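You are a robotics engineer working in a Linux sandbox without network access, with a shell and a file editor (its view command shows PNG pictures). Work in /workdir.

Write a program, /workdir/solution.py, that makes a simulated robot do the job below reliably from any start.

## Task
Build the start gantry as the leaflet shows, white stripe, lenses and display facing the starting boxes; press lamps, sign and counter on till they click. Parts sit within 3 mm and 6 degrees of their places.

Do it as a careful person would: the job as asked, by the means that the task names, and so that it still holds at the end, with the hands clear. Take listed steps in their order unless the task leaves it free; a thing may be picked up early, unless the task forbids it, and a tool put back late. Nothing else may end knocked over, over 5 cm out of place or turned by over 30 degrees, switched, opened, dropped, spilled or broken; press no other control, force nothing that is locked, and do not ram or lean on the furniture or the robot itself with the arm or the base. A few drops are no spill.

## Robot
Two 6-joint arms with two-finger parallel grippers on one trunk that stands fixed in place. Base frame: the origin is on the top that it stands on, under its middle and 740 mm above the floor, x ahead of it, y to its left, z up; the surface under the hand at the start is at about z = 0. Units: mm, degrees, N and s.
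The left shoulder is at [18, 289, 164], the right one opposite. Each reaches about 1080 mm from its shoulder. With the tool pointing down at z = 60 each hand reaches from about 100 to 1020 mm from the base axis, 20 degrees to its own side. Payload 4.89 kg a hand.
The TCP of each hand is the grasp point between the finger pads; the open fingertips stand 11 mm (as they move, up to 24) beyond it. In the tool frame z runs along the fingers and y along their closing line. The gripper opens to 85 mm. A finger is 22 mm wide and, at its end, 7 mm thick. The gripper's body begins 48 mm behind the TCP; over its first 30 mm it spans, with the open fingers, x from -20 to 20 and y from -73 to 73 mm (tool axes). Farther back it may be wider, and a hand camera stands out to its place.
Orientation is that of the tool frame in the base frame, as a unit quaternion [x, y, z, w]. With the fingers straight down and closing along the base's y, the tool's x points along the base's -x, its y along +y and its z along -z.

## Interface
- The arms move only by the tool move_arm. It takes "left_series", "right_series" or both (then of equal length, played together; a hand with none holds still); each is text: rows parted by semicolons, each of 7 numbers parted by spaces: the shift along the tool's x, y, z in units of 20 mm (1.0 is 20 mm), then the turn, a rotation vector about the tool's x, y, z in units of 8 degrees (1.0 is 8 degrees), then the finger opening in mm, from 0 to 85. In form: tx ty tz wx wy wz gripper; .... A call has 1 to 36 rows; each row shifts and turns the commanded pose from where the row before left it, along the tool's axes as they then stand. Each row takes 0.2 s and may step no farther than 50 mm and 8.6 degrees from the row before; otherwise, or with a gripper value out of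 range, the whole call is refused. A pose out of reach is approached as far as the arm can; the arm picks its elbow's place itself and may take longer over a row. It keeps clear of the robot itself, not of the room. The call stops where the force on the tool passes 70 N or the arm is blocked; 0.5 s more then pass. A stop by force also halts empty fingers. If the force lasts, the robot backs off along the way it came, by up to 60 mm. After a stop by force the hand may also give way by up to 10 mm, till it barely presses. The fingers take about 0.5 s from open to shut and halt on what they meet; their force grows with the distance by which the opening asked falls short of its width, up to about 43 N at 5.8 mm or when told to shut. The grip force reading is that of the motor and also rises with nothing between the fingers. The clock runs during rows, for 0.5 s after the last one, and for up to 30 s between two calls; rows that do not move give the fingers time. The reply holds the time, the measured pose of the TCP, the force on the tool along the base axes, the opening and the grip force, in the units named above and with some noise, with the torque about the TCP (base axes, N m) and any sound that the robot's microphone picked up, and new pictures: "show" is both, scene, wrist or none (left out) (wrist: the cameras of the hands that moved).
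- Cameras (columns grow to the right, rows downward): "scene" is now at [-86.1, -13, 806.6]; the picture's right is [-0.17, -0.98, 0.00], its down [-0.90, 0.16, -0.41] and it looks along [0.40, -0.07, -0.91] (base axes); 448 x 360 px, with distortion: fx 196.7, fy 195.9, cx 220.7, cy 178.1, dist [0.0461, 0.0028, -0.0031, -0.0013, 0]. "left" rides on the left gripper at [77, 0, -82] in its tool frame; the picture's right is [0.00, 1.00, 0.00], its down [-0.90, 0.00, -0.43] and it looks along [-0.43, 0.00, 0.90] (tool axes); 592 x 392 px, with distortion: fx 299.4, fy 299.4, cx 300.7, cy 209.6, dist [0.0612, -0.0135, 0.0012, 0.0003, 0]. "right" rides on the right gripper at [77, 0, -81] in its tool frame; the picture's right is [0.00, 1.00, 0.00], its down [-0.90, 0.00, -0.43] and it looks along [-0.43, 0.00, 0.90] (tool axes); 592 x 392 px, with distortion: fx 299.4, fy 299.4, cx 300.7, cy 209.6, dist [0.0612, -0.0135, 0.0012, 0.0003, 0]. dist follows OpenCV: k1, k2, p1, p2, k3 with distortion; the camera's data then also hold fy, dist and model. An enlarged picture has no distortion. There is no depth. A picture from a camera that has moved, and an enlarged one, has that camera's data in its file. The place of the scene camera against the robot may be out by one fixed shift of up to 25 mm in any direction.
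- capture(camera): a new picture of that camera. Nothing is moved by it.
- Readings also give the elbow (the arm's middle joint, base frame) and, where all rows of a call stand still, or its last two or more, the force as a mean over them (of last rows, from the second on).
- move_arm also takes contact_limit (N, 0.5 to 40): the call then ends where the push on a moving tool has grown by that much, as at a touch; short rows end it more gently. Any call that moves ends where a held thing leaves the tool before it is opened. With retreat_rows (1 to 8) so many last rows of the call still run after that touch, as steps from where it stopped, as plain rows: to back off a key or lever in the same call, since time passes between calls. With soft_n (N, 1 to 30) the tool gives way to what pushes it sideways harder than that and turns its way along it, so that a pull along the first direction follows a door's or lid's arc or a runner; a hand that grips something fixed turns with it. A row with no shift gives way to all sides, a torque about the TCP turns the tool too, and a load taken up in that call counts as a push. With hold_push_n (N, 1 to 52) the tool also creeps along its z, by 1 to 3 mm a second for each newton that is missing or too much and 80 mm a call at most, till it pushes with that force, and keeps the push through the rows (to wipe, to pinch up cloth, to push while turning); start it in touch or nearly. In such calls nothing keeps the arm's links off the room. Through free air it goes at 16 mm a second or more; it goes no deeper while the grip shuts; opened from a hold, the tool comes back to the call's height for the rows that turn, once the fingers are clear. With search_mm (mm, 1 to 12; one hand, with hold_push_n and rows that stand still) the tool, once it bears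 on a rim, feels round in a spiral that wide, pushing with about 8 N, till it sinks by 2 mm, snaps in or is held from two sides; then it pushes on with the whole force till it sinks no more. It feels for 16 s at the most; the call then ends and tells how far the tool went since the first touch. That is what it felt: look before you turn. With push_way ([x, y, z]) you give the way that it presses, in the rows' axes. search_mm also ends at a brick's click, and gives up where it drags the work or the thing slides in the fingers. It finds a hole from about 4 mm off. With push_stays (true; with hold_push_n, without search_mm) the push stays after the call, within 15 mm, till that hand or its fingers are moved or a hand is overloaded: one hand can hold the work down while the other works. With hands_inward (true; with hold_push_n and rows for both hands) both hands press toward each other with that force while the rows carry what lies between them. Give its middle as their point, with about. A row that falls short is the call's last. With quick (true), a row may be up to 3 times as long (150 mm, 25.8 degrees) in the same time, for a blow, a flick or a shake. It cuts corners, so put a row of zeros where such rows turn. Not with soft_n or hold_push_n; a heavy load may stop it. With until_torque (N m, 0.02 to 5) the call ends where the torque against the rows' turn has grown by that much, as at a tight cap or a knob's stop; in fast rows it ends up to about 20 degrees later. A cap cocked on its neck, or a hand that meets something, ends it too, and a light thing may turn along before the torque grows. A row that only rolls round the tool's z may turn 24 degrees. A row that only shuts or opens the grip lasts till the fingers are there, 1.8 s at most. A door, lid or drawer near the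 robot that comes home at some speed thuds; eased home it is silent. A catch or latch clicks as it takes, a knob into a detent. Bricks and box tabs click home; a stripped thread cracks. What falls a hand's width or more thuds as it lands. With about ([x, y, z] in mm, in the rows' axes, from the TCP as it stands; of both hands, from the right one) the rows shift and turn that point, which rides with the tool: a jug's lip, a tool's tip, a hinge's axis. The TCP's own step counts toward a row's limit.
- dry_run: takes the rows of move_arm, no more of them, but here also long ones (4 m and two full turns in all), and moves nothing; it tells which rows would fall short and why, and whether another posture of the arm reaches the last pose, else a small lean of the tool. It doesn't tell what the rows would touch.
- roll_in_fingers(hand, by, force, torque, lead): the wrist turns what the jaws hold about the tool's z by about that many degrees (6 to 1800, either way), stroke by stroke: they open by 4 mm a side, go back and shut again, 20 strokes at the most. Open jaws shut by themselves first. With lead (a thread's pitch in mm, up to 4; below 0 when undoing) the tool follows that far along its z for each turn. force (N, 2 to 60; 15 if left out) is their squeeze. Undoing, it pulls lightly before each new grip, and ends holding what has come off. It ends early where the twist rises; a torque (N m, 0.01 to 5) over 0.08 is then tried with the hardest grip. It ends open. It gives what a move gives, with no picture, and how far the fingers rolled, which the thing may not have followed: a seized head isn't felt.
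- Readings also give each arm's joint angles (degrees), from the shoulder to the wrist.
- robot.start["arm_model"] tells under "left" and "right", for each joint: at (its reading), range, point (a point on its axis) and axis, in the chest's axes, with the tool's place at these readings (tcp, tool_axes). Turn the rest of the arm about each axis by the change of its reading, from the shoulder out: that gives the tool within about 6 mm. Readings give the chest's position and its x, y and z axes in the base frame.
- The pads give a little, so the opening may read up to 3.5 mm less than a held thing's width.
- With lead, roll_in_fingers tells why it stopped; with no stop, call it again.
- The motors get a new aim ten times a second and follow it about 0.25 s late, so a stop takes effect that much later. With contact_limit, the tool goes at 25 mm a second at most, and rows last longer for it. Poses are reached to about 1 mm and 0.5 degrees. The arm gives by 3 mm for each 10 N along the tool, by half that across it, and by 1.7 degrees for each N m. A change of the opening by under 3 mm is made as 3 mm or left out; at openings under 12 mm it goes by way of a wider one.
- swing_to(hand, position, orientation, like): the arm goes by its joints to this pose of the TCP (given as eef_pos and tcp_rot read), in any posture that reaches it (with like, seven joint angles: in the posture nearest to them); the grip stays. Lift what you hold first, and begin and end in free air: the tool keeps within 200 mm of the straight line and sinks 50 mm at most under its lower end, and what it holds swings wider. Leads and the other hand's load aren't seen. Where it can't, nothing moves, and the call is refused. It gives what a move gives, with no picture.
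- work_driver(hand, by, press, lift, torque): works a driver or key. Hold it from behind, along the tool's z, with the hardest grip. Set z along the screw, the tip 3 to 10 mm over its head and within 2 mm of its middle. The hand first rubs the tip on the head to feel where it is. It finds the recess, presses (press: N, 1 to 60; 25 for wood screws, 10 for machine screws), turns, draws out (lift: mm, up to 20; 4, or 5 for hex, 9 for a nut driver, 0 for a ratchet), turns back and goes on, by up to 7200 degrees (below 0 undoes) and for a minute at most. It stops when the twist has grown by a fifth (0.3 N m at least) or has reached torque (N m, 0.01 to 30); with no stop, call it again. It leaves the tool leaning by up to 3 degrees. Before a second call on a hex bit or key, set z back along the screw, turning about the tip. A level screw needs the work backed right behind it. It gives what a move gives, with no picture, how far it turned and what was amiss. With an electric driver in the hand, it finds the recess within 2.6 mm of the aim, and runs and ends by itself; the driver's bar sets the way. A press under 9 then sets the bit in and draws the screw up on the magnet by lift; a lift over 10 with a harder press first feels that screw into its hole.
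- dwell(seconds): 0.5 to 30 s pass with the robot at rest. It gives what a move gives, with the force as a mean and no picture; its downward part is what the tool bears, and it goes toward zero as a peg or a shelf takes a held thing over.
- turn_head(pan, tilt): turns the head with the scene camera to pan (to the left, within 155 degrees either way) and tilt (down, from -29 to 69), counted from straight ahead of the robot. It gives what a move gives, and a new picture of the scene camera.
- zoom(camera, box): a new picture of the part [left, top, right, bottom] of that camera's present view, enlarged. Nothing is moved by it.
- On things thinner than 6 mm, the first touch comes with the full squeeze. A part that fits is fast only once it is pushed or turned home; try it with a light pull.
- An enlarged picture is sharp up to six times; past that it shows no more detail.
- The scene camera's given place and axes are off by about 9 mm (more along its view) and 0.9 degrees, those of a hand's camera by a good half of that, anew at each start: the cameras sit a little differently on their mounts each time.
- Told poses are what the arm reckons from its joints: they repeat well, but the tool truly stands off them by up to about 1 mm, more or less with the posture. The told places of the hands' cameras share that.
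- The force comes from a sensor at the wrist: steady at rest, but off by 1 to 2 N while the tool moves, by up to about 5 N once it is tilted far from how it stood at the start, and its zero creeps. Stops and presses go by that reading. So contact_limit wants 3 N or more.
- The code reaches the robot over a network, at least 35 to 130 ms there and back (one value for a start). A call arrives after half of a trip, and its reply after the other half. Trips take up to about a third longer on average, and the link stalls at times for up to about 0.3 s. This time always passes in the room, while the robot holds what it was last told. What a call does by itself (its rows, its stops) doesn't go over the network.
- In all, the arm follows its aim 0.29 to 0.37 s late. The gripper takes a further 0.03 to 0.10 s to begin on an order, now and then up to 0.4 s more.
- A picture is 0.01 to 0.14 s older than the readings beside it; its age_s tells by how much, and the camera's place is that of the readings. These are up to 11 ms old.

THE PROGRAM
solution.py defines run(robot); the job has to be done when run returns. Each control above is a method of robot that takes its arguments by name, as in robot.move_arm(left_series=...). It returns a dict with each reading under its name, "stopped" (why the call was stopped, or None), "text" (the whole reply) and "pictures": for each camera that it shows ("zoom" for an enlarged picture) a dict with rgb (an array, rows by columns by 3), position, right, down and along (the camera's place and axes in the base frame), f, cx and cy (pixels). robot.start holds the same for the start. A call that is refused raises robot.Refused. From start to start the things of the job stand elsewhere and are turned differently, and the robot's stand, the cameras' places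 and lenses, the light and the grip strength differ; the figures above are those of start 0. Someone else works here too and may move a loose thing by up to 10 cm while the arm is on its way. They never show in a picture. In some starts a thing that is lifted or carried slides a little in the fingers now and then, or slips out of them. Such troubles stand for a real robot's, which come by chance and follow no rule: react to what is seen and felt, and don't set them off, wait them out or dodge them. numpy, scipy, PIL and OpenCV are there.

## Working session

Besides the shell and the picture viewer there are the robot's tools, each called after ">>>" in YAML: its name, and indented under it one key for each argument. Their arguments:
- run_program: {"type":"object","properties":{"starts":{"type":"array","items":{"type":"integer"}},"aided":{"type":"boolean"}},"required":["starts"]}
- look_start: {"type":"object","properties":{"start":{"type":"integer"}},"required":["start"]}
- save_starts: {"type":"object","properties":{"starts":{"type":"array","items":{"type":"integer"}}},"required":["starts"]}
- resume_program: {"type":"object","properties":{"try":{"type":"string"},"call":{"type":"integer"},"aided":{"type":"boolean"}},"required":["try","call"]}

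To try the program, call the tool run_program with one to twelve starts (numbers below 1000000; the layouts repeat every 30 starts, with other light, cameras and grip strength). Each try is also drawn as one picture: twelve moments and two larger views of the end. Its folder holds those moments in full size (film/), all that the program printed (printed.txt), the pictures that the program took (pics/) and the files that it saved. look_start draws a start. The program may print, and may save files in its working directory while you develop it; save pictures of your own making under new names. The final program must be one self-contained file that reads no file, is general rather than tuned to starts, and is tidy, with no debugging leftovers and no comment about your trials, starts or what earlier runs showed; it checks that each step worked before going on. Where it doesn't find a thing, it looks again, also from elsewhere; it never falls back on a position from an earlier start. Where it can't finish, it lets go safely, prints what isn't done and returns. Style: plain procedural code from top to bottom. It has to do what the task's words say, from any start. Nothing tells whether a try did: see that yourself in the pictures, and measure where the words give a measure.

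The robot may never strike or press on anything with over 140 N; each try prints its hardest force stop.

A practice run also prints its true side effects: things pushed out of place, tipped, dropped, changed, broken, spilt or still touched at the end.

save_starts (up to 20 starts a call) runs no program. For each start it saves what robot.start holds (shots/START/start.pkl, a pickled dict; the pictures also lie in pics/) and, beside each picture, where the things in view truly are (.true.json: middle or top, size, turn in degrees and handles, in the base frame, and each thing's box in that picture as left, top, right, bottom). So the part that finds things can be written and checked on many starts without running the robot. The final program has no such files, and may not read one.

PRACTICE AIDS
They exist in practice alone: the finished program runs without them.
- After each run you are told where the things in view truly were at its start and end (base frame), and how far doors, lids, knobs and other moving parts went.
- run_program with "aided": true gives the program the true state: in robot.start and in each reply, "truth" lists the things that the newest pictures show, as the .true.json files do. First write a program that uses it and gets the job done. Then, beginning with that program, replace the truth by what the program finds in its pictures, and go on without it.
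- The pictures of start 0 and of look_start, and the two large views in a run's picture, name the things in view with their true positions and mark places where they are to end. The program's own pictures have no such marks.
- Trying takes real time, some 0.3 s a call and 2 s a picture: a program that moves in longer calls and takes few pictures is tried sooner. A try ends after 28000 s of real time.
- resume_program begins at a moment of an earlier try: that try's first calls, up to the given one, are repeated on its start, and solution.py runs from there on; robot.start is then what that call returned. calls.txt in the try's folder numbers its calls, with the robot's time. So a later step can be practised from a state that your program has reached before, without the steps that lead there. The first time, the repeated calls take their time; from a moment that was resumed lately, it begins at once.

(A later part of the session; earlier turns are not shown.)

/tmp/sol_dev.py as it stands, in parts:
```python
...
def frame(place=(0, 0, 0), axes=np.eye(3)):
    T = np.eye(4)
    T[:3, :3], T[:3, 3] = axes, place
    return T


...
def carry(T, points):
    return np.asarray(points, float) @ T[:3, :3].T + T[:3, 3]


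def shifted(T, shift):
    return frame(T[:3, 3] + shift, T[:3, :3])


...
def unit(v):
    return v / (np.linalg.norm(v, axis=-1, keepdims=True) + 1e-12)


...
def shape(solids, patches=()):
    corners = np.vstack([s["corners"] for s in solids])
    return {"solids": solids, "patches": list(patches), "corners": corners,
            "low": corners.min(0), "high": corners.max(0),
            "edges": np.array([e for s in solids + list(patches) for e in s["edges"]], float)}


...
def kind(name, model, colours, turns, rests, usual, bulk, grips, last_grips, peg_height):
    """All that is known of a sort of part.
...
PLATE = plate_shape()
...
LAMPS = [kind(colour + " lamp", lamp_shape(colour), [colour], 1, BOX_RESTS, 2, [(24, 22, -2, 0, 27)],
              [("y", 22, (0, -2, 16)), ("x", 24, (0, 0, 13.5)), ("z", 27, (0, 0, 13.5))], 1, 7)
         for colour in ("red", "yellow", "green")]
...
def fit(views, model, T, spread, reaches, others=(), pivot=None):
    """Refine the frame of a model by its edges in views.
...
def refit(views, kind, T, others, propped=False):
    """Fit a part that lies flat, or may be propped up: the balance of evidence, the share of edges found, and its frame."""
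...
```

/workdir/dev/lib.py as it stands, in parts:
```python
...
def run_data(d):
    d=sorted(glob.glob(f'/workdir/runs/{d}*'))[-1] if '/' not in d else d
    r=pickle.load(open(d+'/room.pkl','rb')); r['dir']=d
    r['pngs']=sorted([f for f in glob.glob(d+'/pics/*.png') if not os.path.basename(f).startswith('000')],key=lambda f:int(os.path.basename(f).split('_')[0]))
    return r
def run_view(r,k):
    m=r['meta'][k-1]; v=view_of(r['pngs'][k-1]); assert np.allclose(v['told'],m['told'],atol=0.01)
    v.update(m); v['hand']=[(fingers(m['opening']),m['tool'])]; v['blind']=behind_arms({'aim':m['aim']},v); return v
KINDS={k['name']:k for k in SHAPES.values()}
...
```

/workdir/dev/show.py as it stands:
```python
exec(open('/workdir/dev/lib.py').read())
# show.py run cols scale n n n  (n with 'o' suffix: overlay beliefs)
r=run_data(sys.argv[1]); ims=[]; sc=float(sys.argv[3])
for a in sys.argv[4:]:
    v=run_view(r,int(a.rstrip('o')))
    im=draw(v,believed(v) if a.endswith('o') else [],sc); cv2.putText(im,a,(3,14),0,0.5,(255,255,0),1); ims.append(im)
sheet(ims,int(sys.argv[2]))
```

>>> run_program:
  starts: [69,65,70,71,72,73,74,76,77,78,79]
  aided: true

```text
start 69: the program ran to its end; ended at 741 s after 480 calls; force stops 0; side effects: none; picture: runs/035_start69/film.png
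truly, at the start (base frame, mm): striped barrier middle [484.0, -413.0, 17.0], turned -34.0 degrees; tyre stack middle [472.0, -320.0, 17.0], turned 156.0 degrees; lattice tower middle [381.0, -181.0, 70.0], turned -60.0 degrees; striped barrier middle [613.0, -651.0, 15.0], turned 91.0 degrees; lattice tower middle [406.0, -614.0, 70.0], turned -65.0 degrees; blue gantry beam middle [177.0, -369.0, 15.0], turned -83.0 degrees; red start lamp middle [478.0, -129.0, 13.0], turned 85.0 degrees; yellow start lamp middle [146.0, -144.0, 11.0], turned -11.0 degrees; green start lamp middle [251.0, -291.0, 13.0], turned -145.0 degrees; chequered sign middle [260.0, -694.0, 8.0], turned -24.0 degrees; purple lap counter middle [251.0, -612.0, 11.0], turned 167.0 degrees; teal body shell middle [359.0, 90.0, 24.0], turned -93.0 degrees; gold thumb nut middle [375.0, 172.0, 8.0], turned -90.0 degrees; red top deck middle [445.0, 200.0, 14.0], turned -90.0 degrees; gantry leaflet middle [664.0, -375.0, 133.0], turned -90.0 degrees; deck rest middle [445.0, 200.0, 8.0], turned -90.0 degrees
truly, at the end (base frame, mm): striped barrier middle [365.0, -277.0, 29.0], turned -90.0 degrees; tyre stack middle [329.0, -247.0, 29.0], turned -113.0 degrees; lattice tower middle [393.0, -247.0, 82.0], turned -90.0 degrees; lattice tower middle [393.0, -503.0, 82.0], turned -90.0 degrees; blue gantry beam middle [393.0, -375.0, 148.0], turned -90.0 degrees; red start lamp middle [392.0, -341.0, 168.0], turned -90.0 degrees; yellow start lamp middle [391.0, -375.0, 168.0], turned -90.0 degrees; green start lamp middle [391.0, -409.0, 168.0], turned -90.0 degrees; chequered sign middle [394.0, -290.0, 177.0], turned -90.0 degrees; purple lap counter middle [393.0, -460.0, 170.0], turned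 -90.0 degrees; kit chassis middle [355.0, 325.0, 70.0], turned -90.0 degrees
The start gantry is built.

start 65: the program ran to its end; ended at 910 s after 548 calls; force stops 0; side effects: none; picture: runs/035_start65/film.png
truly, at the start (base frame, mm): striped barrier middle [380.0, 39.0, 17.0], turned 180.0 degrees; tyre stack middle [198.0, 90.0, 17.0], turned -38.0 degrees; lattice tower middle [430.0, 53.0, 70.0], turned -74.0 degrees; striped barrier middle [435.0, -361.0, 17.0], turned -141.0 degrees; tyre stack middle [543.0, -487.0, 15.0], turned 59.0 degrees; lattice tower middle [438.0, -505.0, 70.0], turned -81.0 degrees; blue gantry beam middle [205.0, -201.0, 16.0], turned -83.0 degrees; red start lamp middle [68.0, -172.0, 11.0], turned 165.0 degrees; yellow start lamp middle [136.0, -286.0, 13.0], turned -106.0 degrees; green start lamp middle [63.0, -96.0, 11.0], turned -83.0 degrees; purple lap counter middle [422.0, -187.0, 11.0], turned -101.0 degrees; gantry leaflet middle [606.0, -198.0, 133.0], turned -91.0 degrees; start plate middle [315.0, -225.0, 19.0], turned -90.0 degrees
truly, at the end (base frame, mm): striped barrier middle [315.0, -127.0, 29.0], turned 90.0 degrees; tyre stack middle [279.0, -97.0, 29.0], turned -2.0 degrees; lattice tower middle [343.0, -97.0, 82.0], turned -90.0 degrees; striped barrier middle [315.0, -323.0, 29.0], turned -90.0 degrees; lattice tower middle [343.0, -353.0, 82.0], turned -90.0 degrees; blue gantry beam middle [343.0, -225.0, 148.0], turned -90.0 degrees; red start lamp middle [341.0, -191.0, 168.0], turned -90.0 degrees; yellow start lamp middle [341.0, -225.0, 168.0], turned -90.0 degrees; green start lamp middle [341.0, -259.0, 168.0], turned -89.0 degrees; chequered sign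 middle [343.0, -140.0, 177.0], turned -90.0 degrees; purple lap counter middle [343.0, -310.0, 170.0], turned -90.0 degrees
The tyre stack slipped out of the fingers.
The sign slipped out of the fingers.
The start gantry is built.

start 70: the program ran to its end; ended at 725 s after 461 calls; force stops 0; side effects: none; picture: runs/035_start70/film.png
truly, at the start (base frame, mm): striped barrier middle [427.0, 69.0, 17.0], turned -174.0 degrees; tyre stack middle [350.0, 115.0, 17.0], turned -133.0 degrees; lattice tower middle [365.0, 51.0, 70.0], turned -103.0 degrees; striped barrier middle [320.0, -403.0, 17.0], turned -174.0 degrees; tyre stack middle [248.0, -316.0, 17.0], turned -122.0 degrees; lattice tower middle [476.0, -435.0, 70.0], turned -103.0 degrees; blue gantry beam middle [134.0, -180.0, 14.0], turned 92.0 degrees; red start lamp middle [163.0, 28.0, 11.0], turned 26.0 degrees; yellow start lamp middle [487.0, -135.0, 13.0], turned -121.0 degrees; green start lamp middle [462.0, -44.0, 13.0], turned 153.0 degrees; chequered sign middle [498.0, -286.0, 8.0], turned 124.0 degrees; gantry leaflet middle [664.0, -175.0, 133.0], turned -90.0 degrees; start plate middle [365.0, -175.0, 19.0], turned -90.0 degrees; teal body shell middle [359.0, 290.0, 24.0], turned -93.0 degrees
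truly, at the end (base frame, mm): striped barrier middle [365.0, -77.0, 29.0], turned -90.0 degrees; tyre stack middle [329.0, -47.0, 29.0], turned -101.0 degrees; lattice tower middle [393.0, -47.0, 82.0], turned -90.0 degrees; striped barrier middle [365.0, -273.0, 29.0], turned -90.0 degrees; tyre stack middle [329.0, -303.0, 29.0], turned -54.0 degrees; lattice tower middle [393.0, -303.0, 82.0], turned -90.0 degrees; blue gantry beam middle [393.0, -175.0, 148.0], turned -90.0 degrees; red start lamp middle [391.0, -141.0, 168.0], turned -90.0 degrees; yellow start lamp middle [391.0, -175.0, 168.0], turned -90.0 degrees; green start lamp middle [391.0, -209.0, 168.0], turned -90.0 degrees; chequered sign middle [393.0, -90.0, 177.0], turned -89.0 degrees; purple lap counter middle [394.0, -260.0, 170.0], turned -90.0 degrees
The start gantry is built.

start 71: the program ran to its end; ended at 793 s after 493 calls; force stops 0; side effects: none; picture: runs/035_start71/film.png
truly, at the start (base frame, mm): striped barrier middle [497.0, 173.0, 17.0], turned 80.0 degrees; tyre stack middle [333.0, 94.0, 17.0], turned 168.0 degrees; lattice tower middle [478.0, 89.0, 70.0], turned -108.0 degrees; striped barrier middle [158.0, -270.0, 16.0], turned 145.0 degrees; tyre stack middle [380.0, -390.0, 17.0], turned -5.0 degrees; lattice tower middle [446.0, -407.0, 70.0], turned -87.0 degrees; blue gantry beam middle [234.0, -173.0, 16.0], turned -89.0 degrees; red start lamp middle [316.0, 22.0, 13.0], turned 172.0 degrees; yellow start lamp middle [476.0, 14.0, 13.0], turned -161.0 degrees; green start lamp middle [262.0, 97.0, 13.0], turned 53.0 degrees; purple lap counter middle [399.0, -463.0, 11.0], turned -177.0 degrees; gantry leaflet middle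 [664.0, -175.0, 133.0], turned -90.0 degrees; start plate middle [365.0, -175.0, 19.0], turned -90.0 degrees; teal body shell middle [359.0, 290.0, 24.0], turned -93.0 degrees; red top deck middle [445.0, 400.0, 14.0], turned -90.0 degrees; deck rest middle [445.0, 400.0, 8.0], turned -90.0 degrees
truly, at the end (base frame, mm): striped barrier middle [365.0, -77.0, 29.0], turned -90.0 degrees; tyre stack middle [329.0, -47.0, 29.0], turned -155.0 degrees; lattice tower middle [393.0, -47.0, 82.0], turned -90.0 degrees; striped barrier middle [365.0, -273.0, 29.0], turned 90.0 degrees; tyre stack middle [329.0, -303.0, 29.0], turned -42.0 degrees; lattice tower middle [393.0, -303.0, 82.0], turned -90.0 degrees; blue gantry beam middle [393.0, -174.0, 148.0], turned -90.0 degrees; red start lamp middle [391.0, -140.0, 168.0], turned -90.0 degrees; yellow start lamp middle [391.0, -174.0, 168.0], turned -90.0 degrees; green start lamp middle [391.0, -208.0, 168.0], turned -90.0 degrees; chequered sign middle [393.0, -89.0, 177.0], turned -90.0 degrees; purple lap counter middle [393.0, -259.0, 170.0], turned -90.0 degrees
The start gantry is built.

start 72: the program ran to its end; ended at 978 s after 584 calls; force stops 0; side effects: none; picture: runs/035_start72/film.png
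truly, at the start (base frame, mm): striped barrier middle [162.0, -143.0, 16.0], turned 47.0 degrees; tyre stack middle [43.0, -93.0, 15.0], turned 32.0 degrees; lattice tower middle [358.0, 28.0, 70.0], turned -84.0 degrees; striped barrier middle [485.0, -319.0, 17.0], turned 159.0 degrees; tyre stack middle [490.0, -441.0, 17.0], turned 128.0 degrees; lattice tower middle [372.0, -468.0, 70.0], turned -81.0 degrees; blue gantry beam middle [245.0, -270.0, 16.0], turned -91.0 degrees; red start lamp middle [111.0, -32.0, 11.0], turned -31.0 degrees; yellow start lamp middle [306.0, 100.0, 13.0], turned -87.0 degrees; green start lamp middle [414.0, 36.0, 13.0], turned -115.0 degrees; chequered sign middle [398.0, -391.0, 8.0], turned -172.0 degrees; purple lap counter middle [97.0, -232.0, 9.0], turned -4.0 degrees; gantry leaflet middle [656.0, -150.0, 133.0], turned -91.0 degrees; start plate middle [365.0, -175.0, 19.0], turned -90.0 degrees; teal body shell middle [359.0, 290.0, 24.0], turned -93.0 degrees
truly, at the end (base frame, mm): striped barrier middle [365.0, -77.0, 29.0], turned 90.0 degrees; tyre stack middle [329.0, -47.0, 29.0], turned 39.0 degrees; lattice tower middle [393.0, -47.0, 82.0], turned -90.0 degrees; striped barrier middle [365.0, -273.0, 29.0], turned -90.0 degrees; tyre stack middle [329.0, -303.0, 29.0], turned 68.0 degrees; lattice tower middle [393.0, -303.0, 82.0], turned -90.0 degrees; blue gantry beam middle [393.0, -174.0, 148.0], turned -90.0 degrees; red start lamp middle [391.0, -140.0, 168.0], turned -90.0 degrees; yellow start lamp middle [391.0, -174.0, 168.0], turned -90.0 degrees; green start lamp middle [391.0, -208.0, 168.0], turned -90.0 degrees; chequered sign middle [393.0, -89.0, 177.0], turned 90.0 degrees; purple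 lap counter middle [393.0, -259.0, 170.0], turned -90.0 degrees
The barrier slipped out of the fingers.
The yellow lamp is put aside for a new grip.
The start gantry is built.

start 73: the program ran to its end; ended at 629 s after 439 calls; force stops 0; side effects: none; picture: runs/035_start73/film.png
truly, at the start (base frame, mm): striped barrier middle [482.0, 126.0, 17.0], turned 90.0 degrees; tyre stack middle [249.0, 103.0, 17.0], turned 76.0 degrees; lattice tower middle [478.0, 24.0, 70.0], turned -107.0 degrees; striped barrier middle [404.0, -405.0, 17.0], turned 5.0 degrees; lattice tower middle [475.0, -318.0, 70.0], turned -54.0 degrees; blue gantry beam middle [109.0, -179.0, 14.0], turned -86.0 degrees; red start lamp middle [359.0, 31.0, 13.0], turned 139.0 degrees; yellow start lamp middle [414.0, 36.0, 13.0], turned 122.0 degrees; green start lamp middle [226.0, -178.0, 13.0], turned -156.0 degrees; chequered sign middle [472.0, -495.0, 8.0], turned 9.0 degrees; purple lap counter middle [477.0, -419.0, 11.0], turned -40.0 degrees; gantry leaflet middle [664.0, -175.0, 133.0], turned -90.0 degrees; start plate middle [365.0, -175.0, 19.0], turned -90.0 degrees; teal body shell middle [359.0, 290.0, 24.0], turned -93.0 degrees
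truly, at the end (base frame, mm): striped barrier middle [365.0, -77.0, 29.0], turned 90.0 degrees; tyre stack middle [329.0, -47.0, 29.0], turned 106.0 degrees; lattice tower middle [393.0, -47.0, 82.0], turned -90.0 degrees; striped barrier middle [365.0, -273.0, 29.0], turned 90.0 degrees; tyre stack middle [329.0, -303.0, 29.0], turned 2.0 degrees; lattice tower middle [393.0, -302.0, 82.0], turned -90.0 degrees; blue gantry beam middle [393.0, -174.0, 148.0], turned -90.0 degrees; red start lamp middle [391.0, -140.0, 168.0], turned -90.0 degrees; yellow start lamp middle [391.0, -174.0, 168.0], turned -89.0 degrees; green start lamp middle [391.0, -208.0, 168.0], turned -90.0 degrees; chequered sign middle [393.0, -89.0, 177.0], turned -89.0 degrees; purple lap counter middle [393.0, -259.0, 170.0], turned -90.0 degrees
The start gantry is built.

start 74: the program ran to its end; ended at 857 s after 489 calls; force stops 0; side effects: none; picture: runs/035_start74/film.png
truly, at the start (base frame, mm): striped barrier middle [92.0, 71.0, 15.0], turned -7.0 degrees; tyre stack middle [420.0, 15.0, 17.0], turned 112.0 degrees; lattice tower middle [363.0, 152.0, 70.0], turned -78.0 degrees; striped barrier middle [454.0, -168.0, 17.0], turned 116.0 degrees; tyre stack middle [118.0, -249.0, 15.0], turned 0.0 degrees; lattice tower middle [425.0, -377.0, 70.0], turned -78.0 degrees; blue gantry beam middle [195.0, -200.0, 16.0], turned -94.0 degrees; red start lamp middle [453.0, -65.0, 13.0], turned 18.0 degrees; yellow start lamp middle [198.0, -13.0, 13.0], turned 157.0 degrees; green start lamp middle [594.0, 168.0, 11.0], turned -136.0 degrees; chequered sign middle [347.0, -331.0, 8.0], turned 83.0 degrees; purple lap counter middle [413.0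, -434.0, 11.0], turned 27.0 degrees; gantry leaflet middle [614.0, -125.0, 133.0], turned -90.0 degrees; teal body shell middle [309.0, 340.0, 24.0], turned -93.0 degrees; start plate middle [315.0, -125.0, 19.0], turned -90.0 degrees; red top deck middle [395.0, 450.0, 14.0], turned -90.0 degrees
truly, at the end (base frame, mm): striped barrier middle [315.0, -223.0, 29.0], turned -90.0 degrees; tyre stack middle [279.0, 3.0, 29.0], turned 165.0 degrees; lattice tower middle [343.0, 3.0, 82.0], turned -90.0 degrees; striped barrier middle [315.0, -27.0, 29.0], turned 90.0 degrees; tyre stack middle [279.0, -253.0, 29.0], turned 1.0 degrees; lattice tower middle [343.0, -253.0, 82.0], turned -90.0 degrees; blue gantry beam middle [343.0, -125.0, 148.0], turned -90.0 degrees; red start lamp middle [341.0, -91.0, 168.0], turned -90.0 degrees; yellow start lamp middle [341.0, -125.0, 168.0], turned -90.0 degrees; green start lamp middle [341.0, -159.0, 168.0], turned -90.0 degrees; chequered sign middle [343.0, -40.0, 177.0], turned 90.0 degrees; purple lap counter middle [343.0, -210.0, 170.0], turned -90.0 degrees
The barrier is not where it was seen.
The start gantry is built.

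start 76: the program ran to its end; ended at 738 s after 484 calls; force stops 0; side effects: none; picture: runs/035_start76/film.png
truly, at the start (base frame, mm): striped barrier middle [489.0, -414.0, 17.0], turned -96.0 degrees; tyre stack middle [304.0, -108.0, 17.0], turned 91.0 degrees; lattice tower middle [422.0, -121.0, 70.0], turned -75.0 degrees; striped barrier middle [245.0, -667.0, 17.0], turned 107.0 degrees; tyre stack middle [517.0, -537.0, 17.0], turned 120.0 degrees; lattice tower middle [337.0, -585.0, 70.0], turned -90.0 degrees; blue gantry beam middle [259.0, -367.0, 16.0], turned -92.0 degrees; red start lamp middle [492.0, -279.0, 13.0], turned -58.0 degrees; green start lamp middle [200.0, -141.0, 13.0], turned -66.0 degrees; teal body shell middle [359.0, 90.0, 24.0], turned -93.0 degrees; red top deck middle [445.0, 200.0, 14.0], turned -90.0 degrees; deck rest middle [445.0, 200.0, 8.0], turned -90.0 degrees; car leaflet middle [664.0, 325.0, 133.0], turned -90.0 degrees; gantry leaflet middle [664.0, -375.0, 133.0], turned -90.0 degrees; white-spoked kit wheel middle [313.0, 200.0, 19.0], turned 180.0 degrees
truly, at the end (base frame, mm): striped barrier middle [365.0, -277.0, 29.0], turned -90.0 degrees; tyre stack middle [329.0, -247.0, 29.0], turned 159.0 degrees; lattice tower middle [393.0, -247.0, 82.0], turned -90.0 degrees; lattice tower middle [393.0, -503.0, 82.0], turned -90.0 degrees; blue gantry beam middle [394.0, -375.0, 148.0], turned -90.0 degrees; red start lamp middle [392.0, -341.0, 168.0], turned -91.0 degrees; yellow start lamp middle [392.0, -375.0, 168.0], turned -90.0 degrees; green start lamp middle [392.0, -409.0, 168.0], turned -90.0 degrees; chequered sign middle [394.0, -290.0, 177.0], turned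 90.0 degrees; purple lap counter middle [394.0, -460.0, 170.0], turned -90.0 degrees; kit chassis middle [355.0, 325.0, 70.0], turned -90.0 degrees
The red lamp is not where it was seen.
The start gantry is built.

start 77: the program ran to its end; ended at 927 s after 564 calls; force stops 0; side effects: none; picture: runs/035_start77/film.png
truly, at the start (base frame, mm): striped barrier middle [379.0, 143.0, 17.0], turned 122.0 degrees; tyre stack middle [602.0, 80.0, 15.0], turned 107.0 degrees; lattice tower middle [394.0, 17.0, 70.0], turned -115.0 degrees; striped barrier middle [384.0, -408.0, 17.0], turned -106.0 degrees; lattice tower middle [451.0, -481.0, 70.0], turned -89.0 degrees; blue gantry beam middle [190.0, -94.0, 16.0], turned -55.0 degrees; red start lamp middle [324.0, 22.0, 13.0], turned 59.0 degrees; yellow start lamp middle [460.0, -94.0, 13.0], turned 57.0 degrees; green start lamp middle [261.0, 120.0, 13.0], turned -118.0 degrees; purple lap counter middle [570.0, -458.0, 10.0], turned 147.0 degrees; gantry leaflet middle [664.0, -193.0, 133.0], turned -90.0 degrees; teal body shell middle [359.0, 290.0, 24.0], turned -93.0 degrees; red top deck middle [445.0, 400.0, 14.0], turned -90.0 degrees; start plate middle [365.0, -175.0, 19.0], turned -90.0 degrees; deck rest middle [445.0, 400.0, 8.0], turned -90.0 degrees
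truly, at the end (base frame, mm): striped barrier middle [364.0, -80.0, 29.0], turned 90.0 degrees; tyre stack middle [328.0, -307.0, 29.0], turned 124.0 degrees; lattice tower middle [392.0, -50.0, 82.0], turned -90.0 degrees; striped barrier middle [364.0, -276.0, 29.0], turned -90.0 degrees; tyre stack middle [328.0, -50.0, 29.0], turned -8.0 degrees; lattice tower middle [392.0, -307.0, 82.0], turned -90.0 degrees; blue gantry beam middle [392.0, -179.0, 148.0], turned -90.0 degrees; red start lamp middle [390.0, -145.0, 168.0], turned -90.0 degrees; yellow start lamp middle [390.0, -179.0, 168.0], turned -90.0 degrees; green start lamp middle [390.0, -213.0, 168.0], turned -90.0 degrees; chequered sign middle [392.0, -94.0, 177.0], turned -90.0 degrees; purple lap counter middle [392.0, -264.0, 170.0], turned -90.0 degrees
The barrier is not where it was seen.
The start gantry is built.

start 78: the program ran to its end; ended at 932 s after 523 calls; force stops 0; side effects: none; picture: runs/035_start78/film.png
truly, at the start (base frame, mm): striped barrier middle [258.0, 141.0, 17.0], turned -103.0 degrees; tyre stack middle [277.0, 87.0, 17.0], turned 72.0 degrees; lattice tower middle [342.0, 84.0, 70.0], turned -94.0 degrees; striped barrier middle [434.0, -319.0, 17.0], turned 85.0 degrees; tyre stack middle [469.0, -129.0, 17.0], turned -26.0 degrees; lattice tower middle [425.0, -383.0, 70.0], turned -109.0 degrees; blue gantry beam middle [207.0, -173.0, 16.0], turned 87.0 degrees; red start lamp middle [521.0, 161.0, 11.0], turned -164.0 degrees; yellow start lamp middle [128.0, -12.0, 11.0], turned 118.0 degrees; green start lamp middle [384.0, 183.0, 13.0], turned -71.0 degrees; chequered sign middle [440.0, -19.0, 8.0], turned 104.0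 degrees; purple lap counter middle [216.0, -422.0, 11.0], turned -156.0 degrees; gantry leaflet middle [614.0, -125.0, 133.0], turned -90.0 degrees; start plate middle [315.0, -125.0, 19.0], turned -90.0 degrees; teal body shell middle [309.0, 340.0, 24.0], turned -93.0 degrees
truly, at the end (base frame, mm): striped barrier middle [315.0, -27.0, 29.0], turned -90.0 degrees; tyre stack middle [279.0, 3.0, 29.0], turned 117.0 degrees; lattice tower middle [343.0, 3.0, 82.0], turned -90.0 degrees; striped barrier middle [315.0, -223.0, 29.0], turned 90.0 degrees; tyre stack middle [279.0, -253.0, 29.0], turned 39.0 degrees; lattice tower middle [343.0, -253.0, 82.0], turned -90.0 degrees; blue gantry beam middle [344.0, -124.0, 148.0], turned -90.0 degrees; red start lamp middle [342.0, -90.0, 168.0], turned -90.0 degrees; yellow start lamp middle [342.0, -124.0, 168.0], turned -90.0 degrees; green start lamp middle [342.0, -158.0, 168.0], turned -90.0 degrees; chequered sign middle [344.0, -39.0, 177.0], turned -90.0 degrees; purple lap counter middle [344.0, -209.0, 170.0], turned -90.0 degrees
The sign is not where it was seen.
The start gantry is built.

start 79: the program ran to its end; ended at 794 s after 507 calls; force stops 0; side effects: none; picture: runs/035_start79/film.png
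truly, at the start (base frame, mm): striped barrier middle [413.0, 79.0, 17.0], turned -149.0 degrees; tyre stack middle [491.0, -54.0, 17.0], turned 134.0 degrees; lattice tower middle [498.0, 59.0, 70.0], turned -83.0 degrees; striped barrier middle [553.0, -469.0, 17.0], turned -128.0 degrees; tyre stack middle [365.0, -371.0, 17.0], turned 150.0 degrees; lattice tower middle [426.0, -443.0, 70.0], turned -63.0 degrees; blue gantry beam middle [266.0, -72.0, 16.0], turned -89.0 degrees; red start lamp middle [502.0, 11.0, 13.0], turned 137.0 degrees; green start lamp middle [490.0, -142.0, 13.0], turned 99.0 degrees; chequered sign middle [455.0, -330.0, 8.0], turned -100.0 degrees; gantry leaflet middle [664.0, -191.0, 133.0], turned -90.0 degrees; start plate middle [365.0, -175.0, 19.0], turned -90.0 degrees; teal body shell middle [359.0, 290.0, 24.0], turned -93.0 degrees
truly, at the end (base frame, mm): striped barrier middle [365.0, -77.0, 29.0], turned 90.0 degrees; tyre stack middle [329.0, -47.0, 29.0], turned -159.0 degrees; lattice tower middle [393.0, -47.0, 82.0], turned -90.0 degrees; striped barrier middle [365.0, -273.0, 29.0], turned -90.0 degrees; tyre stack middle [329.0, -303.0, 29.0], turned 91.0 degrees; lattice tower middle [393.0, -303.0, 82.0], turned 0.0 degrees; blue gantry beam middle [394.0, -175.0, 148.0], turned -90.0 degrees; red start lamp middle [392.0, -141.0, 168.0], turned -90.0 degrees; yellow start lamp middle [392.0, -175.0, 168.0], turned -90.0 degrees; green start lamp middle [392.0, -209.0, 168.0], turned -90.0 degrees; chequered sign middle [394.0, -90.0, 177.0], turned -90.0 degrees; purple lap counter middle [394.0, -260.0, 170.0], turned -90.0 degrees
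The start gantry is built.
```

```bash
cd /workdir; grep -E "STOP|NO |FAILED|BLOCKED|HUB|SHOVE|PINCH|PLATE|UNSEATED|BACK OFF|LAY|DONE" runs/035*/log.txt | cut -c10-200; echo; grep -E "support|seated #" runs/035_start77/log.txt | head -24 | cut -c1-80
```

```text
start65/log.txt:STOP right 143.6 [ 418. -386.  111.] stopped in row 13 (right hand): the held thing left the tool; the commanded pose is now the measured one []
start65/log.txt:NO PLAN sign [ 258. -433.    8.]
start65/log.txt:STOP right 102.3 [397. -53. 220.] stopped in row 13 (right hand): the held thing left the tool; the commanded pose is now the measured one []
start65/log.txt:DONE 909.9 0
start69/log.txt:DONE 741.2 0
start70/log.txt:DONE 725.0 0
start71/log.txt:NO PLAN sign [ 188. -382.    7.]
start71/log.txt:NO PLAN lap counter [ 399. -463.   11.]
start71/log.txt:HUB right [259. 129. 208.] [292. 174. 135.]
start71/log.txt:DONE 792.8 0
start72/log.txt:STOP right 0.4 [ 484. -320.   82.] stopped in row 5 (right hand): the held thing left the tool; the commanded pose is now the measured one []
start72/log.txt:NO FLOOR
start72/log.txt:NO FLOOR
start72/log.txt:NO FLOOR
start72/log.txt:NO FLOOR
start72/log.txt:LAY DOWN yellow lamp
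start72/log.txt:DONE 977.9 0
start73/log.txt:DONE 628.5 0
start74/log.txt:HUB right [559. 164. 205.] [ 330. -720.  360.]
start74/log.txt:NO PLAN sign [ 347. -332.    8.]
start74/log.txt:HUB right [449. 158. 201.] [ 330. -720.  360.]
start74/log.txt:DONE 857.3 0
start76/log.txt:STOP right 33.8 [ 221. -446.  103.] None ["right hand out of reach, approached as far as the arm can: row 26 (row 26: the arm would meet the robot's body; short by 4.0 mm and 
start76/log.txt:NO ROOM
start76/log.txt:DONE 738.4 0
start77/log.txt:PLATE [-1.6 -3.6  0.1]
start77/log.txt:DONE 926.7 0
start78/log.txt:NO PLAN sign [441. -18.   8.]
start78/log.txt:HUB right [372. 172. 201.] [ 330. -720.  360.]
start78/log.txt:HUB right [ 330. -720.  360.] [372. 172. 233.]
start78/log.txt:HUB right [373. 172. 201.] [ 330. -720.  360.]
start78/log.txt:DONE 932.0 0
start79/log.txt:DONE 793.6 0

  support #55 0.87 [-0.4  0.2 -0.3] -0.0
  seated #57 barrier 0.92 0.9 0.4
  support #64 0.9 [-0.1 -0.3 -0.2] 0.0
  seated #66 barrier 0.89 0.6 0.1
  support #73 0.52 [-0.2  0.2 -0. ] 0.0
  seated #75 tyre stack 0.97 0.3 0.2
  support #82 0.72 [-0.  -0.2 -0. ] -0.0
  seated #85 tyre stack 0.55 1.5 0.1
  seated #86 tyre stack 0.4 0.3 0.0
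  seated #87 tyre stack 0.66 0.7 0.2
  support #165 0.52 [-0.7  0.   0. ] -0.1
  seated #167 tower 0.6 0.8 0.5
  support #174 0.26 [-0.4 -0.  -0. ] 0.1
  support #182 0.97 [ 0.1 -0.2 -0. ] -0.0
  seated #184 tower 0.8 0.5 0.1
  support #191 1.0 [ 0. -0. -0.] 0.0
  seated #193 beam 0.89 0.6 0.2
  support #201 0.84 [-0.2  0.1 -0. ] -0.1
  seated #202 red lamp 0.95 0.2 0.4
  support #209 0.85 [-0.1 -0.1  0. ] -0.1
  seated #210 yellow lamp 0.96 0.3 0.3
  support #217 0.9 [ 0.2  0.1 -0.1] 0.0
  seated #218 green lamp 0.95 0.6 0.3
  support #225 0.9 [-0.1  0.  -0. ] 0.0
```

```bash
cd /workdir && grep -B9 -m1 "NO FLOOR" runs/035_start72/log.txt | cut -c1-150; python3 - <<'E'
__name__='x'; exec(open('/workdir/dev/lib.py').read())
r=run_data('035_start77'); last=None
for k,m in enumerate(r['meta'],1):
    for t in m['truth']:
        if t['name']=='start plate' and (t['centre'],t['yaw'])!=last:
            last=(t['centre'],t['yaw']); print(k,m['t'],last)
E
grep -E "^take|set down" runs/035_start77/log.txt | sed -n 5,30p | cut -c1-100
```

```text
  set down [ 0.1  0.1 -0.5] [250.  -4.  15.] tilt 3
take red lamp r #85 [251.  10.  13.] 0.97 0.2 1.2 tilt 46 
  set down [ 0.1  0.8 -1.8] [248.   9.   2.] tilt 47
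  TRUTH #90 315s red start lamp [251.0, 10.0, 16.0] 120.0 0 off 6
take yellow lamp r #92 [299.  99.  13.] 0.62 4.8 2.3 tilt 44 
  TRUTH #93 329s yellow start lamp [306.0, 98.0, 52.0] -88.0 90 off 8
  TRUTH #94 335s yellow start lamp [281.0, 100.0, 54.0] -60.0 3 off 7
  TRUTH #95 337s yellow start lamp [281.0, 100.0, 29.0] -60.0 3 off 7
  set down [0.5 0.3 6.8] [282. 101.   2.] tilt 44
NO FLOOR
1 11.5 ([365.0, -175.0, 19.0], -90.0)
84 265.2 ([364.0, -178.0, 19.0], -90.0)
take red lamp r #90 [324.  21.  13.] 0.91 0.8 1.3 tilt 16 
  set down [-0.2  0.4  0. ] [483.  58.  15.] tilt 17
take red lamp r #102 [490.  70.  13.] 0.97 0.3 1.6 tilt 44 
  set down [0.2 0.2 0.6] [490.  72.   2.] tilt 46
take yellow lamp r #110 [460. -94.  13.] 0.98 0.8 1.4 tilt 2 
  set down [ 0.  -0.4 -0.1] [ 490. -216.   15.] tilt 0
take yellow lamp r #117 [ 489. -230.   13.] 0.97 0.6 1.7 tilt 44 
  set down [0.2 0.1 0.5] [ 490. -348.    2.] tilt 46
take green lamp r #124 [261. 120.  13.] 0.97 0.2 1.6 tilt 1 
  set down [-0.1  0.4 -0.6] [490. -34.  15.] tilt 1
take green lamp r #131 [490. -19.  13.] 0.97 0.8 0.6 tilt 46 
  set down [ 0.4 -0.  -0.5] [490. -22.   2.] tilt 45
take sign r #138 [ 371. -480.    8.] 0.98 0.2 1.0 tilt 56 
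  set down [ 0.2 -0.2  0.1] [ 370. -410.    2.] tilt 47
take lap counter r #145 [ 571. -459.    9.] 0.96 0.5 1.3 tilt 4 
  set down [ 0.2 -0.4 -0. ] [ 490. -184.   11.] tilt 1
take lap counter r #152 [ 490. -200.   11.] 0.98 0.3 1.2 tilt 44 
  set down [-0.2  0.2  0.1] [ 490. -140.    2.] tilt 44
take tower r #161 [394.  16.  69.] 0.81 0.3 0.4 tilt 0 seat
take tower r #170 [ 451. -482.   69.] 0.81 0.3 0.3 tilt 0 seat
take beam r #187 [190. -94.  14.] 0.91 0.5 0.2 tilt 0 seat
take red lamp r #197 [490.  71.  15.] 0.95 0.9 0.6 tilt 0 seat
take yellow lamp r #205 [ 490. -351.   15.] 0.95 0.3 0.3 tilt 0 seat
take green lamp r #213 [490. -21.  15.] 0.97 1.1 0.6 tilt 1 seat
take sign r #221 [ 369. -412.   24.] 0.94 0.4 0.2 tilt 0 seat
take lap counter r #229 [ 490. -140.   18.] 0.97 0.9 0.1 tilt 0 seat
```

```bash
cd /workdir && grep -A12 -E "^take tyre stack r #7[6-9]" runs/035_start77/log.txt | cut -c1-130; python3 dev/show.py 035_start72 3 0.7 90o 91o 92o 93o 94o 95o; cp /tmp/a.png /tmp/b.png;  python3 dev/show.py 035_start77 3 0.7 80o 81o 82o 83o 84o 85o; python3 -c "
from PIL import Image; import numpy as np
a,b=[np.array(Image.open(f)) for f in ('/tmp/b.png','/tmp/a.png')]; w=min(a.shape[1],b.shape[1]); Image.fromarray(np.vstack([a[:,:w],b[:,:w]])).save('/tmp/a.png')"
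```

```text
take tyre stack r #78 [602.  79.  15.] 0.82 0.7 1.8 tilt 2 seat
  support #82 0.72 [-0.  -0.2 -0. ] -0.0
   lower [-0.1  0.3 15.6] -0.5 
RESYNC 16.4 [2.5, 14.5, 6.4]
   SEARCH  [-1.5 -2.6 -0.7] 6.4 
RESYNC 3.4 [0.0, -0.2, -0.3]
  seated #85 tyre stack 0.55 1.5 0.1
  seated #86 tyre stack 0.4 0.3 0.0
  seated #87 tyre stack 0.66 0.7 0.2
take red lamp r #90 [324.  21.  13.] 0.91 0.8 1.3 tilt 16 
  set down [-0.2  0.4  0. ] [483.  58.  15.] tilt 17
  TRUTH #96 316s lattice tower [394.0, 17.0, 70.0] -115.0 0 off 502
  try #96 tower [501. 188.  70.] 0.75 [(-21, 0.44), (-29, 0.44), (-32, 0.42)]
```

View /tmp/a.png

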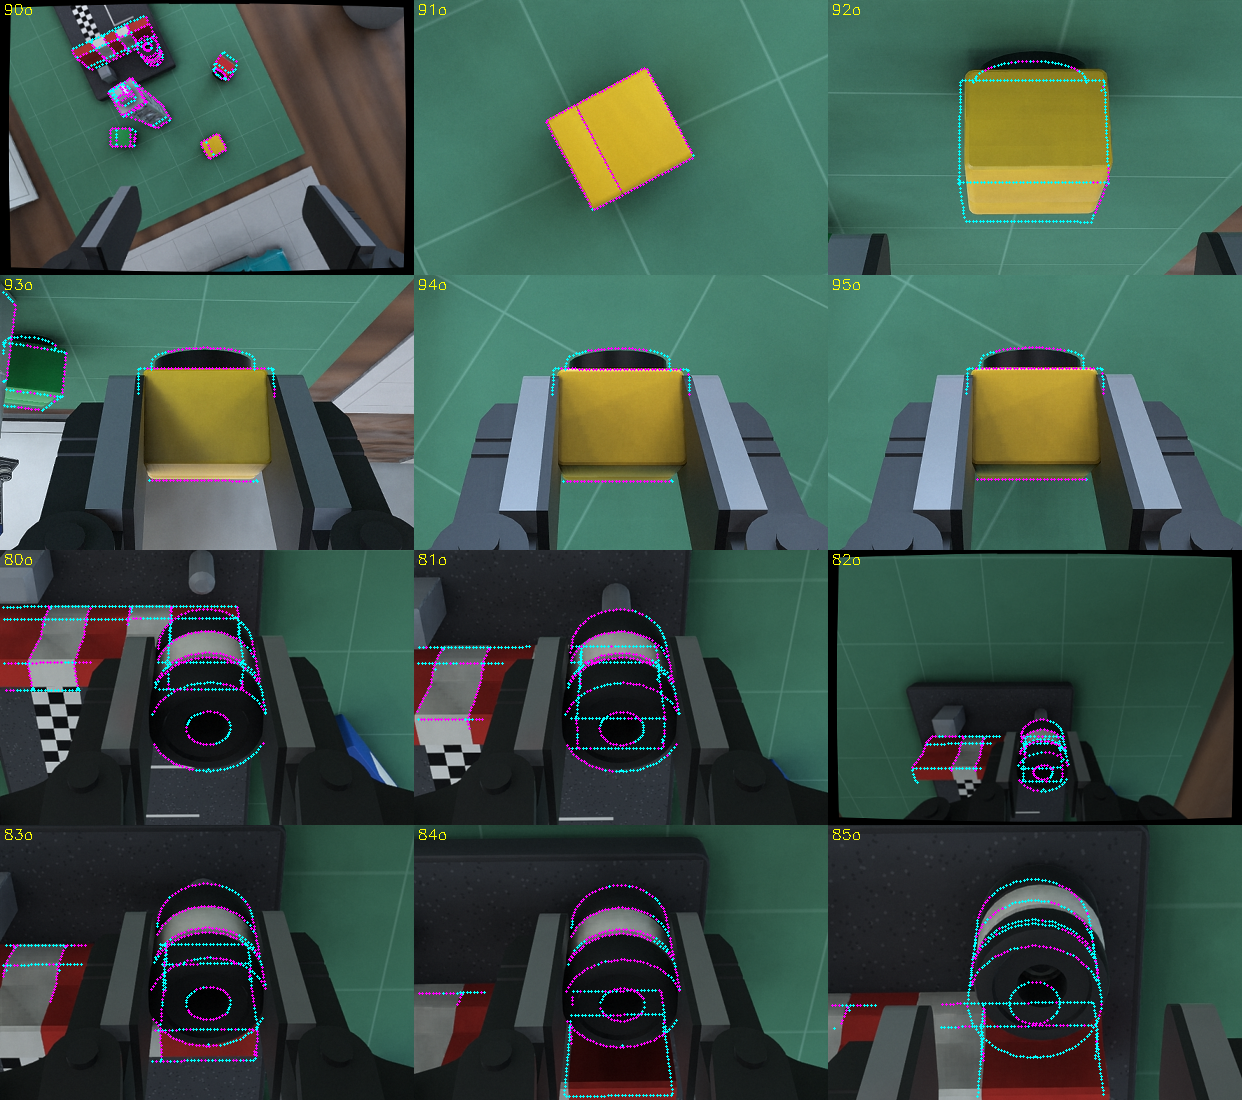

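```bash
cd /workdir && python3 - <<'E'
import glob,re
for f in sorted(glob.glob('runs/02[3-9]*/log.txt')+glob.glob('runs/03*/log.txt')):
    L=open(f).read().split('\n'); name=''
    for i,l in enumerate(L):
        if l.startswith('take'): name=' '.join(l.split()[1:3])
        if 'SEARCH' in l:
            low=[x for x in L[max(0,i-5):i] if 'lower' in x][-1:]
            rs=[x for x in L[max(0,i-1):i] if 'RESYNC' in x]
            print(f[5:16],name[:10],low[0][9:] if low else '', '->',l[l.index('['):],'it sank' in l, rs[0][6:] if rs else '')
E
python3 - <<'E'
__name__='x'; exec(open('/workdir/dev/lib.py').read())
for run,k in (('035_start72',92),('030_start45',89)):
    r=run_data(run); v=run_view(r,k); v0=run_view(r,k-1)
    T=[T for n,T,h,ih,s in v['parts'] if n=='yellow lamp'][0]; kd=LAMPS[1]
    print(carry(T,kd['middle']),[t['centre'] for t in v['truth'] if 'yellow' in t['name']],v0['pose'][:3,3],v['pose'][:3,3])
    way=unit((carry(T,kd['middle'])-v['pose'][:3,3])*[1,1,0])
    for d in (0,-3,3,-6,6):
        e,f,U=refit([v],kd,shifted(T,d*way),[]); print(d,round(e),round(f,2),carry(U,kd['middle']))
    e,f,U=refit([v,v0],kd,T,[],True); print('both',round(e),round(f,2),carry(U,kd['middle']),U[2,:3])
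E
```

```text
023_start43 red lamp [ 0.4 -0.1  4.3] 0.8  -> [ 0.4 -0.9 -0.5] 1.0 snap True 
023_start43 green lamp [1.  0.1 4.3] 1.8  -> [ 2.8 -2.6  1.2] 7.9  False 
023_start44 tyre stack [-0.2  1.1 16.6] 0.3  -> [-0.6  1.  -0.4] 0.2  True 
023_start44 red lamp [1.1 0.2 4.5] 0.4  -> [-0.7 -0.4  1.1] 6.7  False 
023_start44 sign r [0.1 0.2 4.9] 0.6  -> [ 0.9 -0.4  1.1] 0.4 snap True 
026_start30 red lamp [ 0.6 -0.1  4.4] 0.6  -> [0.7 0.1 1.3] 6.6  False 
028_start31 yellow lam [ 0.4 -0.3  4.7] 1.2  -> [ 1.6 -0.8  1.3] 7.9  False 
028_start31 green lamp [0.7 0.1 4.2] 1.1  -> [ 1.3 -0.2  1.3] 8.4  False 
029_start35 tyre stack [-0.  -0.2 16.4] -0.2  -> [-0.7  0.4 -0.6] 2.7  True 
029_start35 red lamp [0.1 0.1 4.4] 2.1  -> [-0.5  0.2  1.2] 8.9  False 
029_start37 tyre stack [ 0.2  0.5 17.2] 0.6  -> [-0.8  0.7 -0.8] 2.1  True 
029_start41 sign r [0.9 1.  4.6] 1.3  -> [0.3 0.7 1.4] 8.0  False 
029_start45 yellow lam [1.2 0.3 4.9] 1.1  -> [ 0.1 -2.8  2.2] 8.2  False 
029_start48 sign r [0.6 0.2 3.8] -0.2  -> [0.6 0.1 1.2] 7.3  False 
030_start45 sign r [0.2 0.6 4.7] 1.3  -> [-0.4  1.6  1.7] 7.4  False 
030_start60 green lamp [0.2 0.4 4. ] 1.0  -> [1.3 0.  1.2] 7.7  False 
030_start63 red lamp [0.5 0.  4.6] 1.1  -> [-2.2 -0.2  1.3] 7.6  False 
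030_start65 barrier r [-1.5  0.1  5.5] -1.7  -> [-1.6  0.9  1.6] 0.6  True 
030_start65 tyre stack [-0.4  1.  15.6] -0.6  -> [-1.5  1.2 -1. ] 1.5  True 
030_start65 yellow lam [1.  0.4 4.1] 0.5  -> [ 0.7 -0.3  1.2] 7.2  False 
030_start65 green lamp [0.7 0.1 5.3] 1.1  -> [ 0.6 -0.   1.9] 7.1  False 
030_start67 yellow lam [0.6 0.  4.3] 1.3  -> [0.6 0.2 1. ] 8.4  False 
030_start68 red lamp [0.5 0.5 3.9] 1.0  -> [ 0.2 -0.2  0.9] 7.9  False 
035_start65 barrier r [-2.   0.3  5.8] -1.8  -> [-1.5  1.   1.8] 0.6  True 
035_start65 tyre stack [-0.1  0.7 15.9] 1.0  -> [-0.6  1.3 -1.2] 1.8  True 
035_start65 red lamp [0.1 0.3 4.4] 1.3  -> [-1.  -0.5  1.2] 6.2  False 
035_start65 sign r [ 0.3 -0.   4.1] 0.7  -> [-2.2  0.4  0.7] 8.1  False 
035_start70 yellow lam [ 0.9 -0.1  4.3] 1.1  -> [1.  1.8 1.1] 9.1  False 
035_start72 yellow lam [0.7 0.2 3.9] 1.9  -> [1.5 0.8 0.8] 8.4  False 
035_start72 green lamp [0.3 0.1 4.2] 2.2  -> [ 0.8 -0.6 -0.3] 2.1 snap True 
035_start74 red lamp [0.8 0.2 3.9] 0.3  -> [-1.1 -0.5  0.7] 8.1  False 
035_start76 sign r [0.7 0.8 4.7] 0.8  -> [0.2 0.2 0.4] 1.7 snap True 
035_start77 tyre stack [-0.1  0.3 15.6] -0.5  -> [-1.5 -2.6 -0.7] 6.4  False  16.4 [2.5, 14.5, 6.4]
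035_start79 tyre stack [ 0.  -0.5 15.8] 0.5  -> [-0.4 -1.3 -1. ] 1.0  True 
035_start79 yellow lam [0.7 0.2 4.6] 1.6  -> [-0.2 -0.2  0.4] 1.2 snap True 
035_start79 green lamp [0.8 0.3 4.3] 1.6  -> [-0.   0.1 -0.1] 2.0 snap True 
035_start79 sign r [0.5 0.2 4.8] 0.5  -> [0.6 0.2 1.5] 7.0  False 
[303.77  99.46  13.  ] [[306.0, 100.0, 13.0]] [309.14  98.37 302.76] [154.79  85.26  66.28]
0 58 0.62 [299.    98.8   12.97]
-3 70 0.64 [298.96  98.99  12.98]
3 -23 0.45 [307.   100.09  13.01]
-6 68 0.63 [298.96  98.99  12.98]
6 -3 0.49 [306.9  100.77  13.02]
both 354 0.88 [304.22  99.86  10.98] [ 0.    1.   -0.02]
[228.72  79.73  13.01] [[229.0, 80.0, 13.0]] [224.51  84.18 322.74] [208.92 -86.08  73.23]
0 95 0.68 [228.62  76.9   12.99]
-3 93 0.68 [228.62  76.9   12.99]
3 55 0.62 [228.85  80.98  12.96]
-6 93 0.68 [228.62  76.9   12.99]
6 56 0.62 [228.88  81.21  12.96]
both 425 0.95 [229.14  79.97  11.54] [ 0.  1. -0.]
```

```bash
cd /workdir && cat > /tmp/t1.py <<'E'
__name__='x'; exec(open('/workdir/dev/lib.py').read())
import re
def refit2(views, kind, T, others, z):
    tilt = max(1, 70 / kind["radius"])
    rough, fine = [6, 6, z, 0.05, 0.05, 6], [2, 2, max(z,0.15), tilt, tilt, 3]
    T = fit(views, kind, T, rough, (3, 1.9, 1.2), others)[0]
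    T, found, matches = fit(views, kind, T, fine, (2, 1.3, 0.9, 0.7), others)
    return sum((m["counts"] * (2 * m["hit"] - 1)).sum() for m in matches), found, T
rows=[]
for d in sorted(glob.glob('/workdir/runs/03[05]_start*')):
    r=run_data(d)
    for l in open(d+'/log.txt'):
        m=re.match(r'take (.*) [rl] #(\d+) \[(.*)\] .* tilt (\d+)',l)
        if not m or int(m[4])<20: continue
        v=run_view(r,int(m[2])); kd=KINDS[m[1]]; c=np.array(m[3].split(),float)
        T=min([T for n,T,h,ih,s in v['parts'] if n==m[1] and T is not None],key=lambda T:np.linalg.norm(carry(T,kd['middle'])-c))
        tr=min([np.array(t['centre']) for t in v['truth']],key=lambda t:np.linalg.norm(t-c))
        others=[(PLATE,v['plate'])]+[(KINDS[n],U) for n,U,h,ih,s in v['parts'] if U is not None and U is not T]
        slope=np.degrees(np.arccos(-unit(c-v['pose'][:3,3])[2]))
        out=[slope,np.linalg.norm((carry(T,kd['middle'])-tr)[:2])]
        for z in (0.05,0.3,1.0,2):
            e,f,U=refit2([v],kd,T,others,z); x=carry(U,kd['middle'])-tr; out+=[f,np.linalg.norm(x[:2]),x[2]]
        rows.append(out)
        if out[3]>2.5 or out[9]>2.5: print(d[-11:],m[2],m[1],np.array(out))
rows=np.array(rows)
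for a,b in ((0,35),(35,55),(55,100)):
    s=rows[(rows[:,0]>=a)&(rows[:,0]<b)]
    if len(s): print(a,b,len(s),s.mean(0),'\n   max',np.abs(s).max(0))
r=run_data('035_start77')
for k in (55,64,73,82,165,174):
    v=run_view(r,k); others=[(KINDS[n],v['tool']@ih if h else U) for n,U,h,ih,s in v['parts'] if U is not None]
    seat=[U for n,U,h,ih,s in v['parts'] if h][0]
    for reaches in ((2.5,1.5,1),(6,4,2.5,1.5,1)):
        T,f,_=fit([v],PLATE,v['plate'],[1,1,.5,.1,.1,.3],reaches,others,pivot=frame([*seat[:2,3],14])); print(k,round(f,2),(T-v['plate'])[:3,3],end=' | ')
    print()
E
python3 /tmp/t1.py
```

```text
030_start45 89 yellow lamp [69.87  0.39  0.68  3.12 -0.01  0.82  3.11 -0.36  0.94  0.46 -1.32  0.95  0.22 -1.44]
030_start60 94 green lamp [72.27  1.    0.78  3.71 -0.03  0.89  3.12 -0.43  0.91  1.34 -1.14  0.91  1.19 -1.19]
030_start61 84 yellow lamp [57.85  0.99  0.96  2.82 -0.05  0.96  2.35 -0.33  0.96  1.41 -0.99  0.96  1.32 -1.07]
030_start61 117 sign [67.66  0.66  0.81  5.25  0.07  0.9   3.11 -0.71  0.97  0.35 -1.81  0.97  0.33 -1.83]
030_start61 124 lap counter [57.94  1.32  0.84  3.03 -0.02  0.9   2.66 -0.29  0.98  1.54 -1.05  0.98  1.53 -1.06]
030_start62 78 yellow lamp [72.84  0.7   0.75  2.6  -0.03  0.93  1.86 -0.53  0.96  0.54 -0.95  0.96  0.44 -0.98]
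030_start63 75 yellow lamp [72.22  0.08  0.69  2.73 -0.01  0.89  2.23 -0.49  0.95  0.19 -1.17  0.94  0.14 -1.22]
030_start63 82 green lamp [57.46  0.72  0.7   3.36 -0.03  0.77  2.91 -0.26  0.96  0.39 -1.67  0.97  0.06 -1.9 ]
030_start65 126 sign [65.54  0.87  0.87  2.91 -0.1   0.99  0.17 -1.34  0.99  0.33 -1.48  0.99  0.33 -1.48]
030_start67 122 lap counter [70.86  0.69  0.85  2.71 -0.06  0.94  0.89 -0.66  0.98  0.34 -1.09  0.98  0.37 -1.1 ]
035_start70 66 red lamp [70.66  1.5   0.81  3.38 -0.06  0.9   2.61 -0.42  0.95  1.95 -1.22  0.95  1.98 -1.28]
035_start72 92 yellow lamp [69.81  2.29  0.62  7.11 -0.03  0.69  6.25 -0.33  0.94  1.24 -2.21  0.94  0.79 -2.39]
035_start73 91 green lamp [71.82  0.73  0.78  3.39 -0.06  0.94  2.2  -0.45  0.95  1.08 -0.81  0.95  0.99 -0.84]
035_start74 77 red lamp [57.26  1.47  0.92  2.65 -0.01  0.94  2.4  -0.17  0.95  1.42 -0.8   0.95  1.2  -0.96]
035_start74 101 green lamp [60.39  1.21  0.84  3.16  0.03  0.86  2.94  0.22  0.95  2.22  0.9   0.95  2.03  1.01]
035_start78 143 sign [67.6   1.55  0.77  4.76  0.01  0.99  0.81 -2.12  1.    1.45 -2.4   0.99  1.46 -2.4 ]
0 35 89 [15.97  0.8   0.97  0.8  -0.15  0.97  0.78 -0.24  0.97  0.78 -0.43  0.97  0.78 -0.49] 
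   max [28.66  2.04  1.    1.92  1.53  1.    1.92  1.51  1.    1.92  1.54  1.    1.92  1.71]
35 55 3 [54.44  1.04  0.94  1.41 -0.5   0.94  1.26 -0.57  0.95  0.82 -0.82  0.95  0.72 -0.88] 
   max [54.86  1.22  0.96  1.64  1.45  0.96  1.42  1.3   0.97  1.54  0.96  0.97  1.53  0.94]
55 100 38 [64.26  0.95  0.87  2.24 -0.32  0.92  1.65 -0.63  0.96  0.95 -1.13  0.96  0.91 -1.18] 
   max [75.42  2.29  0.99  7.11  1.68  1.    6.25  2.12  1.    2.22  2.4   1.    2.03  2.4 ]
55 0.85 [-0.44  0.22 -0.29] | 55 0.85 [-0.44  0.22 -0.29] | 
64 0.88 [-0.13 -0.28 -0.23] | 64 0.88 [-0.13 -0.28 -0.23] | 
73 0.52 [-0.19  0.25 -0.04] | 73 0.53 [-0.18  0.24 -0.04] | 
82 0.72 [ 0.03 -0.17 -0.05] | 82 0.72 [ 0.04 -0.17 -0.05] | 
165 0.54 [-0.84 -0.03  0.02] | 165 0.53 [-0.86  0.03  0.01] | 
174 0.26 [-0.61 -0.06 -0.03] | 174 0.27 [-0.72 -0.08 -0.03] | 
```

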